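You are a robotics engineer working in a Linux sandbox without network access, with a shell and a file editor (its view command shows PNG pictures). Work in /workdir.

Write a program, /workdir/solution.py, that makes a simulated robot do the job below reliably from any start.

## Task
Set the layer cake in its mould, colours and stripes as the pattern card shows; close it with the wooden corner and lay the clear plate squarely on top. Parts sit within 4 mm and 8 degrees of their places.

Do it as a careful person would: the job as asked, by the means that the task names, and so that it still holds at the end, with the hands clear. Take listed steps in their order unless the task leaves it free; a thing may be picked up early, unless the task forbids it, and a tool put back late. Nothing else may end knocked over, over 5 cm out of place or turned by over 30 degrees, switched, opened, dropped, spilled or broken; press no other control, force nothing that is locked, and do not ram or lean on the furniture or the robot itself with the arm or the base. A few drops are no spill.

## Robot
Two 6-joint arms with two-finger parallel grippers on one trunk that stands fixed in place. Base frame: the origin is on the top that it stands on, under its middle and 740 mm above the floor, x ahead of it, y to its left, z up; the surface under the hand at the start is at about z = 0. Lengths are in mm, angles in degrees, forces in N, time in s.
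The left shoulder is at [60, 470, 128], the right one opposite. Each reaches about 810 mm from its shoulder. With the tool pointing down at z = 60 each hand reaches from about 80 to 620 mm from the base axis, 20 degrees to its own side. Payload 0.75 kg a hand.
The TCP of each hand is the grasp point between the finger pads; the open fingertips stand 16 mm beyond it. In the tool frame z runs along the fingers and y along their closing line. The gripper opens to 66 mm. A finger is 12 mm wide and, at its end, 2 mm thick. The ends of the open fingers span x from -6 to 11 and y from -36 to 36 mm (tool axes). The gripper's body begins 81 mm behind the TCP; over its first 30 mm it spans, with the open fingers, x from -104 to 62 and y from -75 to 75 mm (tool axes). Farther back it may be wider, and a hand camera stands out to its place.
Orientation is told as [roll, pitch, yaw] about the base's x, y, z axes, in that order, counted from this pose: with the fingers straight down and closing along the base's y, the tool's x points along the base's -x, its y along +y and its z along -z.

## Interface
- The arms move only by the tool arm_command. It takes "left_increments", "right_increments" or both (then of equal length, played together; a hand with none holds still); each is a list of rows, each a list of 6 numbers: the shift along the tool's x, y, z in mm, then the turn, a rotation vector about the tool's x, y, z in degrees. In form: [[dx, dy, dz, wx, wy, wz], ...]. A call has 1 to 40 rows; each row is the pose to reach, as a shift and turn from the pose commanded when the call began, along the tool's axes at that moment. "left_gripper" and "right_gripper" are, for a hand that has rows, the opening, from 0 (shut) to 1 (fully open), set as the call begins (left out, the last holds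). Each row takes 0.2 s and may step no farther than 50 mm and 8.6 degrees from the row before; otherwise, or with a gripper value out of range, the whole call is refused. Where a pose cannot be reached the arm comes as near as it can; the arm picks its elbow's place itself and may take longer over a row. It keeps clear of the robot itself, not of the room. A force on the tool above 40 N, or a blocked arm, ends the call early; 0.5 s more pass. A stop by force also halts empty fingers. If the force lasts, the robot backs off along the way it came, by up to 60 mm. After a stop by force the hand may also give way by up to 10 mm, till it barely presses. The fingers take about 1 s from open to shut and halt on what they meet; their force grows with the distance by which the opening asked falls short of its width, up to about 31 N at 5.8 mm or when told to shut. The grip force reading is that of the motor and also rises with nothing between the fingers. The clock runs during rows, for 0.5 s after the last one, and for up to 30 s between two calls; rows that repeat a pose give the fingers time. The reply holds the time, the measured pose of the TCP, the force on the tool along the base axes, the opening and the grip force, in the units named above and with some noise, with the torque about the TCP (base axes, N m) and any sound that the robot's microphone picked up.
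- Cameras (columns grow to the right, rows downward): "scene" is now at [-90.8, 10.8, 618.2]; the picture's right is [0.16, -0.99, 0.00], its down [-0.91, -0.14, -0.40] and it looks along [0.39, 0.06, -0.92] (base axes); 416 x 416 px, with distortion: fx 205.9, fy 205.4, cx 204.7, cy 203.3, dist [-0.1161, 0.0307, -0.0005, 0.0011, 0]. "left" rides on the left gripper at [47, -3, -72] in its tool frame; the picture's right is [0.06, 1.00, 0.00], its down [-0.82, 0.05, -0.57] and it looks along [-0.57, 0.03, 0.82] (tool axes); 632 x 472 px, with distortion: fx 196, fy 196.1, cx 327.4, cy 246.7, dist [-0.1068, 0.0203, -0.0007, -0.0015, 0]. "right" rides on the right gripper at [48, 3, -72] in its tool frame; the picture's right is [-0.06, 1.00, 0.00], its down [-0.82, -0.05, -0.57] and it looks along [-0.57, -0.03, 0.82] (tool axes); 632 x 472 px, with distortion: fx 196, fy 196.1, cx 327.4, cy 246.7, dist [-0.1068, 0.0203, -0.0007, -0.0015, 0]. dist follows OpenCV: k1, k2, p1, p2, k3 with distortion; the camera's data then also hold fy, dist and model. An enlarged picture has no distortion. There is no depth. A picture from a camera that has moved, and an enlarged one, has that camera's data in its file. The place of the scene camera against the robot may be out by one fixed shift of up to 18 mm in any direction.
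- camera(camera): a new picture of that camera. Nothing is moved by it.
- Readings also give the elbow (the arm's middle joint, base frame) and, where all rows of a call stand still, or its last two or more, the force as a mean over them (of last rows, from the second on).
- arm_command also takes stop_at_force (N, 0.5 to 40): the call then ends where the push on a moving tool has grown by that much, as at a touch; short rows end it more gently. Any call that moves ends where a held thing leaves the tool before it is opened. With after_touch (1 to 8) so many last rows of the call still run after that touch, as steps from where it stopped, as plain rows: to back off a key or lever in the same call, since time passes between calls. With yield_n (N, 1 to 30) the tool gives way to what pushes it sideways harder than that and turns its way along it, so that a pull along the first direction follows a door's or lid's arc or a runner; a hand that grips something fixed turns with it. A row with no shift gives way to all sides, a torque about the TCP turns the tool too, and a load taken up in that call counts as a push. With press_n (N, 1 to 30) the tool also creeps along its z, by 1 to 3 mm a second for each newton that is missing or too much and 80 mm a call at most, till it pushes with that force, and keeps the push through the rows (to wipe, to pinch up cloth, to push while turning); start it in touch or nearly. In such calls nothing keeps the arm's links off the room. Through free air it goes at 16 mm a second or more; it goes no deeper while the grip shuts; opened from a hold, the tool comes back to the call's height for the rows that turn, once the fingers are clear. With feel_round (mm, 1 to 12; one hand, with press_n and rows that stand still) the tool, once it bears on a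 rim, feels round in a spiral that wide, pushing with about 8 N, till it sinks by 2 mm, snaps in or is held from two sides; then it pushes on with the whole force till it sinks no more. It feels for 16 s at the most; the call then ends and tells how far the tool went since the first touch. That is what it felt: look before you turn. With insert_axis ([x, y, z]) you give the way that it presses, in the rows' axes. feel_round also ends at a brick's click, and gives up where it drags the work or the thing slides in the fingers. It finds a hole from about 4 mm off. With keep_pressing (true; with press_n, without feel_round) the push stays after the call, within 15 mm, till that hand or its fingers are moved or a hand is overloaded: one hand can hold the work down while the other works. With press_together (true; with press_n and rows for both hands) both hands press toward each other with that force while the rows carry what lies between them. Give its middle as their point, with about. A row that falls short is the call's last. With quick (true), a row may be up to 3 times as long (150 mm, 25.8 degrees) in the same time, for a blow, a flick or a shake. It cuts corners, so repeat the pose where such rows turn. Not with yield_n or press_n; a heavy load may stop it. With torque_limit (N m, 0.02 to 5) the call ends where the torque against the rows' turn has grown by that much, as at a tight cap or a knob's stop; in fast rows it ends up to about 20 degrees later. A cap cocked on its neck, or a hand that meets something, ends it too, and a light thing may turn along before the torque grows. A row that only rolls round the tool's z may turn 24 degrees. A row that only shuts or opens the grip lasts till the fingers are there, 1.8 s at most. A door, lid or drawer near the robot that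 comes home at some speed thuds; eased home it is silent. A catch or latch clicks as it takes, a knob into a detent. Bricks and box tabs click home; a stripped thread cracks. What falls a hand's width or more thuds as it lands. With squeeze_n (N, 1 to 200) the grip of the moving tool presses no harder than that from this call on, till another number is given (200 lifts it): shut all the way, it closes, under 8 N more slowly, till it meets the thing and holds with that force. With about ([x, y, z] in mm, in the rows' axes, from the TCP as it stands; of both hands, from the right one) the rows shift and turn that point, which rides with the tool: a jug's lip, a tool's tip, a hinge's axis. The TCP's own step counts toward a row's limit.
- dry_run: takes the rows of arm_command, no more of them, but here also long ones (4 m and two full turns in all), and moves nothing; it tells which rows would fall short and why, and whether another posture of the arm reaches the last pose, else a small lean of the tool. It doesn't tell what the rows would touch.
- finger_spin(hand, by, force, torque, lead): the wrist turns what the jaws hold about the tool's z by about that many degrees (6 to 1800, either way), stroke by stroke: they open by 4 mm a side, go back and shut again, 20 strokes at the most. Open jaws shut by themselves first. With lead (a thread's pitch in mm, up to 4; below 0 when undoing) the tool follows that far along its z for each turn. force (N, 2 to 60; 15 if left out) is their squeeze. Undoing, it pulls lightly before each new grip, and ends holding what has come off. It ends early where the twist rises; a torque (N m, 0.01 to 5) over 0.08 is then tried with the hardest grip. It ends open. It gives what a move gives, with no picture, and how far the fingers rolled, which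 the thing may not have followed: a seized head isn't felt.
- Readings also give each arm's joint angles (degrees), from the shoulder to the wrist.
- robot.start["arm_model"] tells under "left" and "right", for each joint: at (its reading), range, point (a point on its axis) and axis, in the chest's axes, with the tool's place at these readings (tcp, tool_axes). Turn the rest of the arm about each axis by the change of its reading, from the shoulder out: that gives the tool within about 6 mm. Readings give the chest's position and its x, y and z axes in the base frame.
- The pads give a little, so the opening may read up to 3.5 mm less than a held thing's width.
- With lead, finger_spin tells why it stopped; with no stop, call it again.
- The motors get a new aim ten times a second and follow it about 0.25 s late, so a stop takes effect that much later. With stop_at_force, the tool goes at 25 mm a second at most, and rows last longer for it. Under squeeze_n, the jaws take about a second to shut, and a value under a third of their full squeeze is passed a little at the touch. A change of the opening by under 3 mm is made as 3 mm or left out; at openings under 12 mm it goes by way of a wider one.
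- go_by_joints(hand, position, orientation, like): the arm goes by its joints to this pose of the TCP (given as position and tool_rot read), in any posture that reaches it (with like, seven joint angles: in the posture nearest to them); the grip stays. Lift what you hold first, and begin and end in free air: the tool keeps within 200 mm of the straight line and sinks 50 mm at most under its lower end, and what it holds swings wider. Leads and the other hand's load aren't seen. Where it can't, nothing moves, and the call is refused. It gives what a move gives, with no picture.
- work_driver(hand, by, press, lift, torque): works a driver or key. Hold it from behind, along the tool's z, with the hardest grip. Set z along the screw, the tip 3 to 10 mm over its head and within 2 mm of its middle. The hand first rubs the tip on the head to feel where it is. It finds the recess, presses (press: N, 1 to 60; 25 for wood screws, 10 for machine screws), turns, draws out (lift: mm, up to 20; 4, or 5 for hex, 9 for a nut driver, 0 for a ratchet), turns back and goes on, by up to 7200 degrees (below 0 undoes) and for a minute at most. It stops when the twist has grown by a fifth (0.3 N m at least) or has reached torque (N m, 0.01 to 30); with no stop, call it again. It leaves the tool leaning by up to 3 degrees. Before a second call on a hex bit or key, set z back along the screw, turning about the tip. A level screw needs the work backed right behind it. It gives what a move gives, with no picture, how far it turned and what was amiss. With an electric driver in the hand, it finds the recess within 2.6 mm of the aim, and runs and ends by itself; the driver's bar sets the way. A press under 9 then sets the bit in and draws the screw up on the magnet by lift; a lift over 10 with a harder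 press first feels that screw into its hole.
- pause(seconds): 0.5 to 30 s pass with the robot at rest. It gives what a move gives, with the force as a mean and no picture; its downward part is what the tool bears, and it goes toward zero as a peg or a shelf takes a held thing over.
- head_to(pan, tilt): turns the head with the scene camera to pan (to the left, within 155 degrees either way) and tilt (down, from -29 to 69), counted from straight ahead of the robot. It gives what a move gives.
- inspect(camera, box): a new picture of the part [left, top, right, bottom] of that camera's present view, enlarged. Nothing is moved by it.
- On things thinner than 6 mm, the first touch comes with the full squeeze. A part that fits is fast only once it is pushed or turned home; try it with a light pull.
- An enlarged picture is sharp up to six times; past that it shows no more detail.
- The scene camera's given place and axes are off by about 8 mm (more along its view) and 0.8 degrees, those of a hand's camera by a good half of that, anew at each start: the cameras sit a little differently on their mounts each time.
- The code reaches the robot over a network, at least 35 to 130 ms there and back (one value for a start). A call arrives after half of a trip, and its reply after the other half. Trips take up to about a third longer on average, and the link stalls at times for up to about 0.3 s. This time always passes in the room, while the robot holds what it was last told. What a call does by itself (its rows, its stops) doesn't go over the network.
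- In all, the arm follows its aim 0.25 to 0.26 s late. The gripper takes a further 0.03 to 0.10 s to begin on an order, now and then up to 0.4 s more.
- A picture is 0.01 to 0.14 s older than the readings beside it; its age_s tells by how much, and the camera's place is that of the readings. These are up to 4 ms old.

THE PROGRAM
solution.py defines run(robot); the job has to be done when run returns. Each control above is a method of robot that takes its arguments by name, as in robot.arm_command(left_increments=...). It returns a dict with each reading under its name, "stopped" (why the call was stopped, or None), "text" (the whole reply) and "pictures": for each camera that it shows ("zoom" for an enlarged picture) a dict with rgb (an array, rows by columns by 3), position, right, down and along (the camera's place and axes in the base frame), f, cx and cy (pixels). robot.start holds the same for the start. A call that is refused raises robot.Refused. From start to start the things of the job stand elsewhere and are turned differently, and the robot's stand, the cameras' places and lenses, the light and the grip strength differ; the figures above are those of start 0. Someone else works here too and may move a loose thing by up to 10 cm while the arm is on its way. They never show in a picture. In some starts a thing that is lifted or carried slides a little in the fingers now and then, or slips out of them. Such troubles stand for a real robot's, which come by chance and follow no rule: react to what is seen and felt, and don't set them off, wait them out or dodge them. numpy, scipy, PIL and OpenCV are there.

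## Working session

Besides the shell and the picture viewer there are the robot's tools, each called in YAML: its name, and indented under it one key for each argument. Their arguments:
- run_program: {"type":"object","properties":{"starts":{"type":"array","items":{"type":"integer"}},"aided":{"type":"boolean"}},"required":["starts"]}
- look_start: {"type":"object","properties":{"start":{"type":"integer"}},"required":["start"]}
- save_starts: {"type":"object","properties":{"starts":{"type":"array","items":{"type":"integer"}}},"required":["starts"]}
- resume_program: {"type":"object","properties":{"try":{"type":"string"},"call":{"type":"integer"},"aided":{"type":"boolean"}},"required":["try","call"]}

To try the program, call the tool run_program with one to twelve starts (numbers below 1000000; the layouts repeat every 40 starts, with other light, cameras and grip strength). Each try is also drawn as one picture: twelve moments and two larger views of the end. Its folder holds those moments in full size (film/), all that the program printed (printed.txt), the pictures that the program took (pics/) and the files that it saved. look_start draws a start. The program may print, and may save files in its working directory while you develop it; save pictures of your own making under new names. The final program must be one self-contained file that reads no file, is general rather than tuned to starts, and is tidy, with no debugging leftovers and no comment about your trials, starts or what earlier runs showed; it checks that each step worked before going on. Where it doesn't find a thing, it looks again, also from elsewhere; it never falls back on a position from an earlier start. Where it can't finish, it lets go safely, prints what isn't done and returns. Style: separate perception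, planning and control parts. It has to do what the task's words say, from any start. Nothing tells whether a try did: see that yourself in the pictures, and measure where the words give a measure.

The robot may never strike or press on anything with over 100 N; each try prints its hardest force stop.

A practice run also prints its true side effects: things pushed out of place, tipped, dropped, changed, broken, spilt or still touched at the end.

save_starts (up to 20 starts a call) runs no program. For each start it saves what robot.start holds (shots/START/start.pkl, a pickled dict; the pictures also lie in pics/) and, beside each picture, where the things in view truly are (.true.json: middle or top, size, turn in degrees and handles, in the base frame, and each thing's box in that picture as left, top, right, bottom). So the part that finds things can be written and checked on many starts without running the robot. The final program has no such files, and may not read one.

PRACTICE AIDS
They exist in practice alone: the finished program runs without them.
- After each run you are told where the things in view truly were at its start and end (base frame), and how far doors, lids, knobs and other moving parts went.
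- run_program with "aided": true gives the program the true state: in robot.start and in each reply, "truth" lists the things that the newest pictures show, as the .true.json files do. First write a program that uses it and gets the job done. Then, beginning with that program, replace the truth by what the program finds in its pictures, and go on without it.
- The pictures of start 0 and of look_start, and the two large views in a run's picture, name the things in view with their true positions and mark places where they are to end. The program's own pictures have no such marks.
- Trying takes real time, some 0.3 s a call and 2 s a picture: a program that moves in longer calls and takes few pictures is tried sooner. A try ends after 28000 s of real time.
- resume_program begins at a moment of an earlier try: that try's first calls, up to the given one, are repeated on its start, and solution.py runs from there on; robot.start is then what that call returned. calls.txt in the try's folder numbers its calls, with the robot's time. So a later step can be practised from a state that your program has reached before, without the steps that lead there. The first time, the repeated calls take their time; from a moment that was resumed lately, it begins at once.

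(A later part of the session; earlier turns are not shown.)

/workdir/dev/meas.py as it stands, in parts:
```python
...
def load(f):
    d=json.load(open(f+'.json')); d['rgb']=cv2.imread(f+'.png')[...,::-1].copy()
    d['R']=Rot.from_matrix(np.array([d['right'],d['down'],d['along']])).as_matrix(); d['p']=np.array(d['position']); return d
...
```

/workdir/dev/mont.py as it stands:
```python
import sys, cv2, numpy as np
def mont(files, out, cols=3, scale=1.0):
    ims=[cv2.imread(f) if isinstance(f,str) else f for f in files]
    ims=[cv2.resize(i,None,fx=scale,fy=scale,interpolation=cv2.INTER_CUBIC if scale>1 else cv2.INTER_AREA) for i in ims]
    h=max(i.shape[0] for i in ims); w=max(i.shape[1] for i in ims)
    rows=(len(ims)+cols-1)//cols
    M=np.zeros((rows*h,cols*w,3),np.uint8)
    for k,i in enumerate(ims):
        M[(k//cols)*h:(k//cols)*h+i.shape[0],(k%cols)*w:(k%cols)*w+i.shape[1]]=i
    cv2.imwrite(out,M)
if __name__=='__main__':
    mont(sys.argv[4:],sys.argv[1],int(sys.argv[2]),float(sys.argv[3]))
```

View /workdir/start0/pics/000_scene.png

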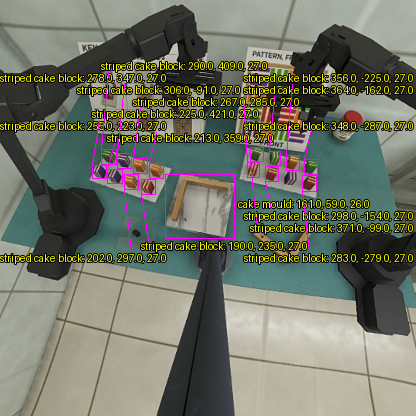

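```bash
cd /workdir && ls runs/019_start10 runs/019_start10/film; tail -75 runs/019_start10/log.txt | cut -c1-190
```

```text
runs/019_start10:
calls.txt
film
film.png
log.txt
looks
pics
printed.txt
solution.py
start.pkl
state_112.pkl
state_149.pkl
state_15.pkl
state_178.pkl
state_212.pkl
state_238.pkl
state_263.pkl
state_289.pkl
state_324.pkl
state_358.pkl
state_390.pkl
state_42.pkl
state_423.pkl
state_457.pkl
state_495.pkl
state_525.pkl
state_548.pkl
state_584.pkl
state_78.pkl

runs/019_start10/film:
00_0s.png
01_29s.png
02_81s.png
03_106s.png
04_159s.png
05_200s.png
06_282s.png
07_349s.png
08_478s.png
09_591s.png
10_773s.png
11_835s.png
 659.4   grip 31.5 -> 31.2 0.0
 661.9  look 138 r ok=1 m=0.99/960 tip [156.1  46.2 114.4] corr [0.21 0.17 0.13 0.06 0.03 0.06] t=0.5
 661.9   SET [-40.56 -12.83  26.24] lean 0.1 yaw 0.1 m=1.00/101
 663.5 STATE ('lay_block', (3, 3)) 495
 663.5 PLAN (3, 3) right purple [ 236. -235.    7.] pickyaw 12 (90, 12.0, 0) 45.0 4.4 t=0.1
 667.5  look 139 r ok=1 m=1.00/94 tip [ 237.2 -236.3  113.8] corr [-0.06 -0.02 -0.22  0.06  0.12  0.17] t=0.1
 668.9  look 140 r ok=1 m=0.99/139 tip [ 237.1 -236.1   58.1] corr [-0.03 -0.55  0.11 -0.05 -0.   -0.03] t=0.1
 670.2  look 141 r ok=1 m=0.98/157 tip [ 236.3 -234.9   40.4] corr [-0.13  0.01 -0.22 -0.03  0.06 -0.01] t=0.0
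 674.2   grip 0 -> 24.2 2.7
 680.7  look 142 r ok=1 m=0.95/619 tip [141.2  25.2 116.6] corr [-0.53  0.02 -0.72  0.11 -0.21  0.07] t=0.4
 680.7    hold ok=1 m=0.93/160 change [-0.54  0.57 -0.06 -0.14  0.59  0.02] gap 24.2 2.8
 682.4  look 143 r ok=1 m=0.94/611 tip [142.7  23.5 102.2] corr [-0.28  0.52  0.44 -0.25  0.11 -0.02] t=0.5
 682.4    hold ok=1 m=0.95/157 change [ 0.01 -0.02  0.05  0.02  0.1   0.03] gap 24.2 2.8
 684.9  look 144 r ok=1 m=0.94/575 tip [144.1  24.   61.9] corr [ 0.53  0.04 -0.43 -0.14  0.04 -0.04] t=0.7
 684.9    hold ok=1 m=0.94/164 change [-0.    0.01 -0.04 -0.   -0.03 -0.04] gap 24.2 3.2
 686.9  look 145 r ok=1 m=0.91/561 tip [145.4  25.6  58.8] corr [-0.42 -0.41 -0.08  0.26 -0.1   0.05] t=0.7
 686.9    hold ok=1 m=0.93/162 change [ 0.01 -0.   -0.01 -0.    0.02  0.01] gap 24.2 2.6
 695.1  look 146 r ok=1 m=0.92/574 tip [147.5  26.3  59.2] corr [ 0.1   0.09  0.07  0.01 -0.06  0.06] t=0.5
 695.1    hold ok=1 m=0.95/161 change [ 0.37 -0.01 -0.03  0.03  0.58  0.03] gap 24.2 2.7
 695.1   release at [-39.99 -40.18  30.97] lean 12.1 yaw 0.1
 697.0   grip 31.5 -> 31.2 0.3
 699.6  look 147 r ok=1 m=0.96/936 tip [145.5  28.4 105.4] corr [-0.05  0.15  0.06 -0.11  0.1  -0.03] t=0.4
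 699.6   SET [-39.81 -40.47  26.17] lean 0.2 yaw -0.6 m=0.97/117
 701.2 STATE ('close_mould',) 525
 708.3  look 148 r ok=1 m=1.00/93 tip [  40.2 -223.9  111.2] corr [ 0.44  2.9   1.5  -1.42  0.9  -0.32] t=0.1
 710.4  look 149 r ok=1 m=1.00/177 tip [  40.6 -229.3   38. ] corr [-0.94 -2.7  -2.88  1.54 -0.99  0.17] t=0.1
 711.6  look 150 r ok=1 m=1.00/200 tip [  40.5 -223.9   24.7] corr [ 0.25  0.32  0.15  0.   -0.08  0.02] t=0.1
 718.8   grip 0 -> 17.0 33.2
 723.7 STOPPED stopped in row 8 (right hand): the held thing left the tool; the commanded pose is now the measured one call 539 gap 0.0 24.5 tip [ 126.09 -224.54  103.88]
 723.7 TROUBLE the right arm was stopped: stopped in row 8 (right hand): the held thing left the tool; the commanded pose is now the measured one
 725.6   grip 0 -> 0.0 24.4
 733.1 SURVEY 151 0 mould (array([195.2,  65.4,  -0. ]), np.float64(-2.6)) loose 0 min match 1 t=2.6 []
 733.1 STATE ('close_mould',) 548
 744.5  look 152 r ok=1 m=0.97/147 tip [ 117.9 -199.7  105.9] corr [ 2.61  0.95 -3.19 -0.84  2.27 -1.02] t=0.0
 746.4  look 153 r ok=1 m=0.95/104 tip [ 111.9 -203.7   40.7] corr [-2.41 -1.62 -0.01  1.63  0.73  0.03] t=0.1
 747.6  look 154 r ok=1 m=0.96/200 tip [ 113.2 -201.6   23.9] corr [-0.63  0.13  0.02 -0.14  0.22 -0.  ] t=0.1
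 751.6   grip 0 -> 17.0 32.9
 757.3  look 155 r ok=1 m=0.89/117 tip [138.9 -15.5 107.1] corr [-0.44  0.74 -0.02 -0.11 -0.34 -0.04] t=0.3
 757.3    hold ok=1 m=0.80/202 change [-0.43  1.6  -0.16 -4.44 -3.46  0.19] gap 17.0 33.1
 759.2  look 156 r ok=1 m=0.65/371 tip [152.7  -4.   81.8] corr [ 0.36 -0.44  0.21  0.08  0.22  0.09] t=0.3
 759.2    hold ok=1 m=0.97/165 change [ 0.14 -1.63 -1.48  4.18  3.25  0.11] gap 17.0 33.0
 761.0  look 157 r ok=1 m=0.77/400 tip [157.3   1.7  71.9] corr [-0.03 -0.   -0.02 -0.07  0.04  0.09] t=0.3
 761.0    hold ok=1 m=0.94/181 change [ 0.01 -0.18  0.37  0.26  0.36 -0.02] gap 17.0 32.6
 767.8  look 158 r ok=1 m=0.77/382 tip [159.7   2.3  70.7] corr [-0.17  0.04 -0.03  0.02 -0.02  0.  ] t=0.4
 767.8    hold ok=1 m=0.95/172 change [-0.02  0.03  0.32 -0.11  0.04 -0.03] gap 17.0 32.5
 774.6  look 159 r ok=1 m=0.80/346 tip [159.9   3.9  72.1] corr [ 0.26  0.06 -0.02 -0.01  0.11 -0.03] t=0.3
 774.6    hold ok=1 m=0.91/176 change [-0.   -0.    0.01  0.01 -0.   -0.01] gap 17.0 33.4
 776.3  look 160 r ok=1 m=0.77/380 tip [159.6   4.2  67.5] corr [ 0.06 -0.11  0.04 -0.06  0.07  0.01] t=0.3
 776.3    hold ok=1 m=0.94/172 change [ 0.02 -0.   -0.01 -0.03  0.05 -0.01] gap 17.0 32.9
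 776.3   release at [-55.09 -55.08  50.02] lean 5.9 yaw -0.0
 778.2   grip 25.9 -> 26.0 0.0
 780.9  look 161 r ok=1 m=0.99/488 tip [161.8   5.2 122.5] corr [ 0.26  0.43  0.03  0.02 -0.09  0.01] t=0.3
 780.9   SET [-55.84 -56.13  26.07] lean 1.1 yaw 0.1 m=0.97/111
 780.9 STATE ('cover_cake',) 584
 797.5  look 162 l ok=1 m=1.00/33 tip [ 68.5 242.9 104. ] corr [ 0.73  1.44  2.32 -0.11  0.7   0.02] t=0.0
 799.4  look 163 l ok=1 m=1.00/37 tip [ 66.1 240.   44.2] corr [-1.26 -0.32 -1.45  0.01  0.41 -0.09] t=0.0
 800.8  look 164 l ok=1 m=1.00/44 tip [ 67.6 240.1  16.1] corr [-0.41 -0.1  -1.03 -0.23  0.23 -0.26] t=0.0
 808.9   grip 0 -> 17.0 32.9
 818.0  look 168 l ok=1 m=0.96/626 tip [194.1  65.8 102.9] corr [ 0.33  0.9  -0.17 -0.2   0.16  0.02] t=0.3
 818.0    hold ok=0 m=0.35/17 change [0. 0. 0. 0. 0. 0.] gap 17.0 32.5
 818.0 TROUBLE what was carried isn't in the fingers
 819.6   grip 0 -> 17.0 33.1
 826.6    hold ok=0 m=0.67/24 change [0. 0. 0. 0. 0. 0.] gap 17.0 32.9
 826.6 TROUBLE the plate can't be found
 826.6 SURVEY 170 0 mould (array([195.1,  65.4,  -0. ]), np.float64(-2.6)) loose 0 min match 1 t=1.6 []
 830.4 TROUBLE the plate can't be found
 830.4 SURVEY 171 1 mould (array([192.3,  66.1,  -0. ]), np.float64(-2.5)) loose 0 min match 1 t=1.3 []
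 833.8 TROUBLE the plate can't be found
 833.8 SURVEY 172 2 mould (array([198. ,  65.6,  -0. ]), np.float64(-2.6)) loose 0 min match 1 t=1.8 []
 833.8    cake (  0.2,  0.2, -0.1) (  0.1,  0.7, -0.0) (  0.3,  1.1, -0.1) ( -0.4,  1.0, -2.3)
 833.8    cake ( -0.1,  0.3, -0.0) (  0.4,  0.7,  0.2) (  0.9, -0.2, -0.8) ( -0.2,  0.2, -1.1)
 833.8    cake ( -0.0,  0.4, -0.0) ( -0.9,  0.8, -0.1) (  0.5,  0.4, -0.1) (  0.1,  0.9, -0.3)
 833.8    cake ( -0.2,  0.5, -0.3) ( -0.2,  0.9, -0.1) ( -0.5,  1.3, -0.1) (  0.3, -0.3,  0.1)
 833.8 left fingers [ 0.8   2.5  21.64] learnt [-0.12 -0.07 -0.12  0.14  0.41 -0.02 -0.22  0.07 -0.36  0.14  0.16 -0.35]
 833.8 right fingers [ 1.95 -0.89 16.93] learnt [-0.02  0.05  0.09  0.01  0.16 -0.09 -0.03 -0.09 -0.07  0.04  0.06 -0.07]
```

View /workdir/runs/019_start10/film.png

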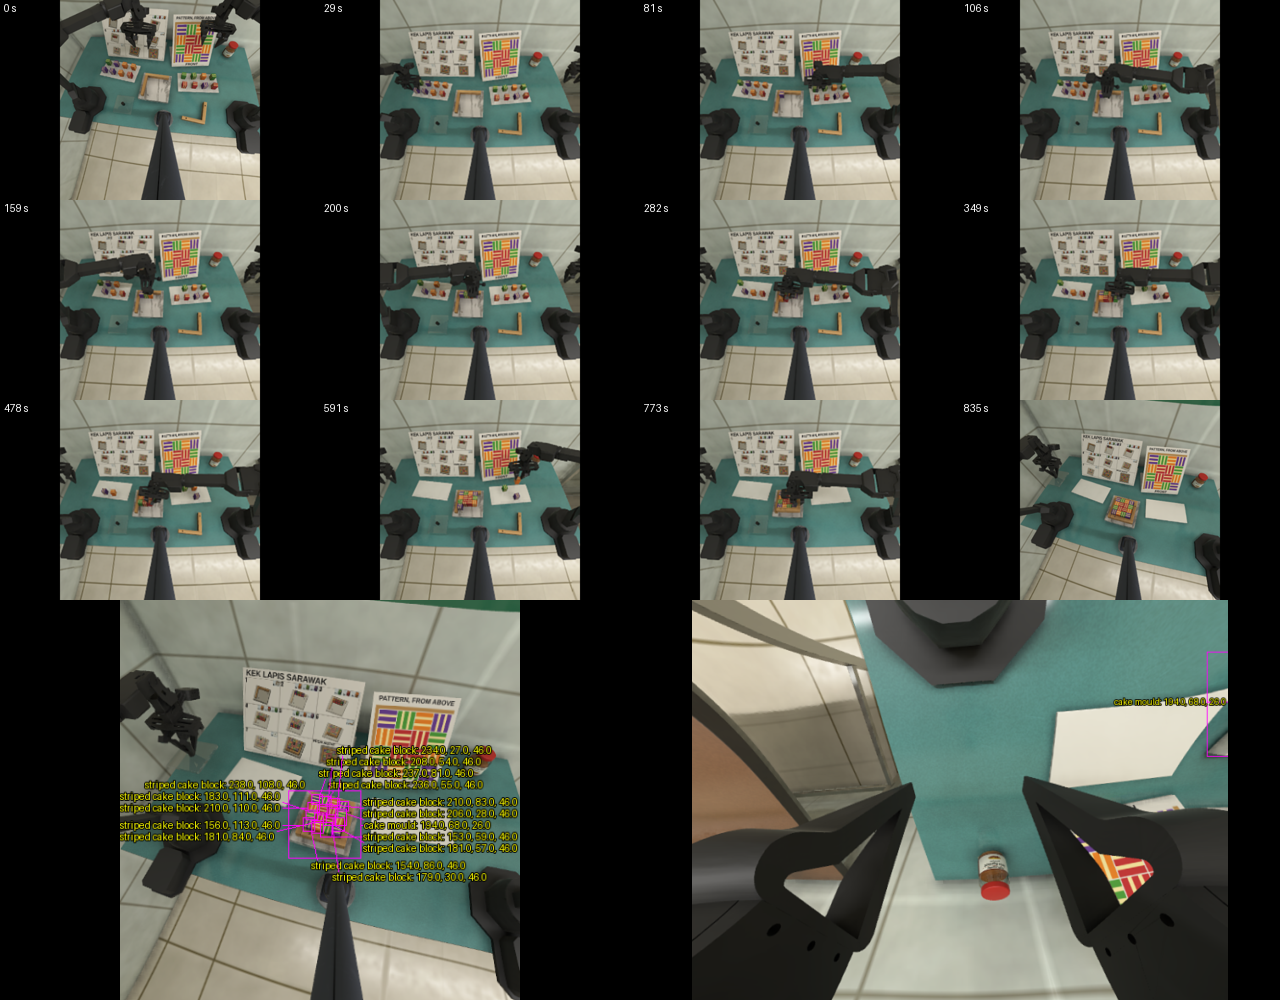

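```bash
cd /workdir && python - <<'E'
import sys; sys.path.insert(0,'dev')
from lib import *
ims=[]
for n in (157,160,161,164,165,168):
    d=pickle.load(open(f'runs/019_start10/looks/{n}w.pkl','rb')); ims.append(d['rgb'][...,::-1].copy())
print(ims[0].shape)
mont(ims,'view/a.png',3,1)
E
```

```text
(472, 632, 3)
```

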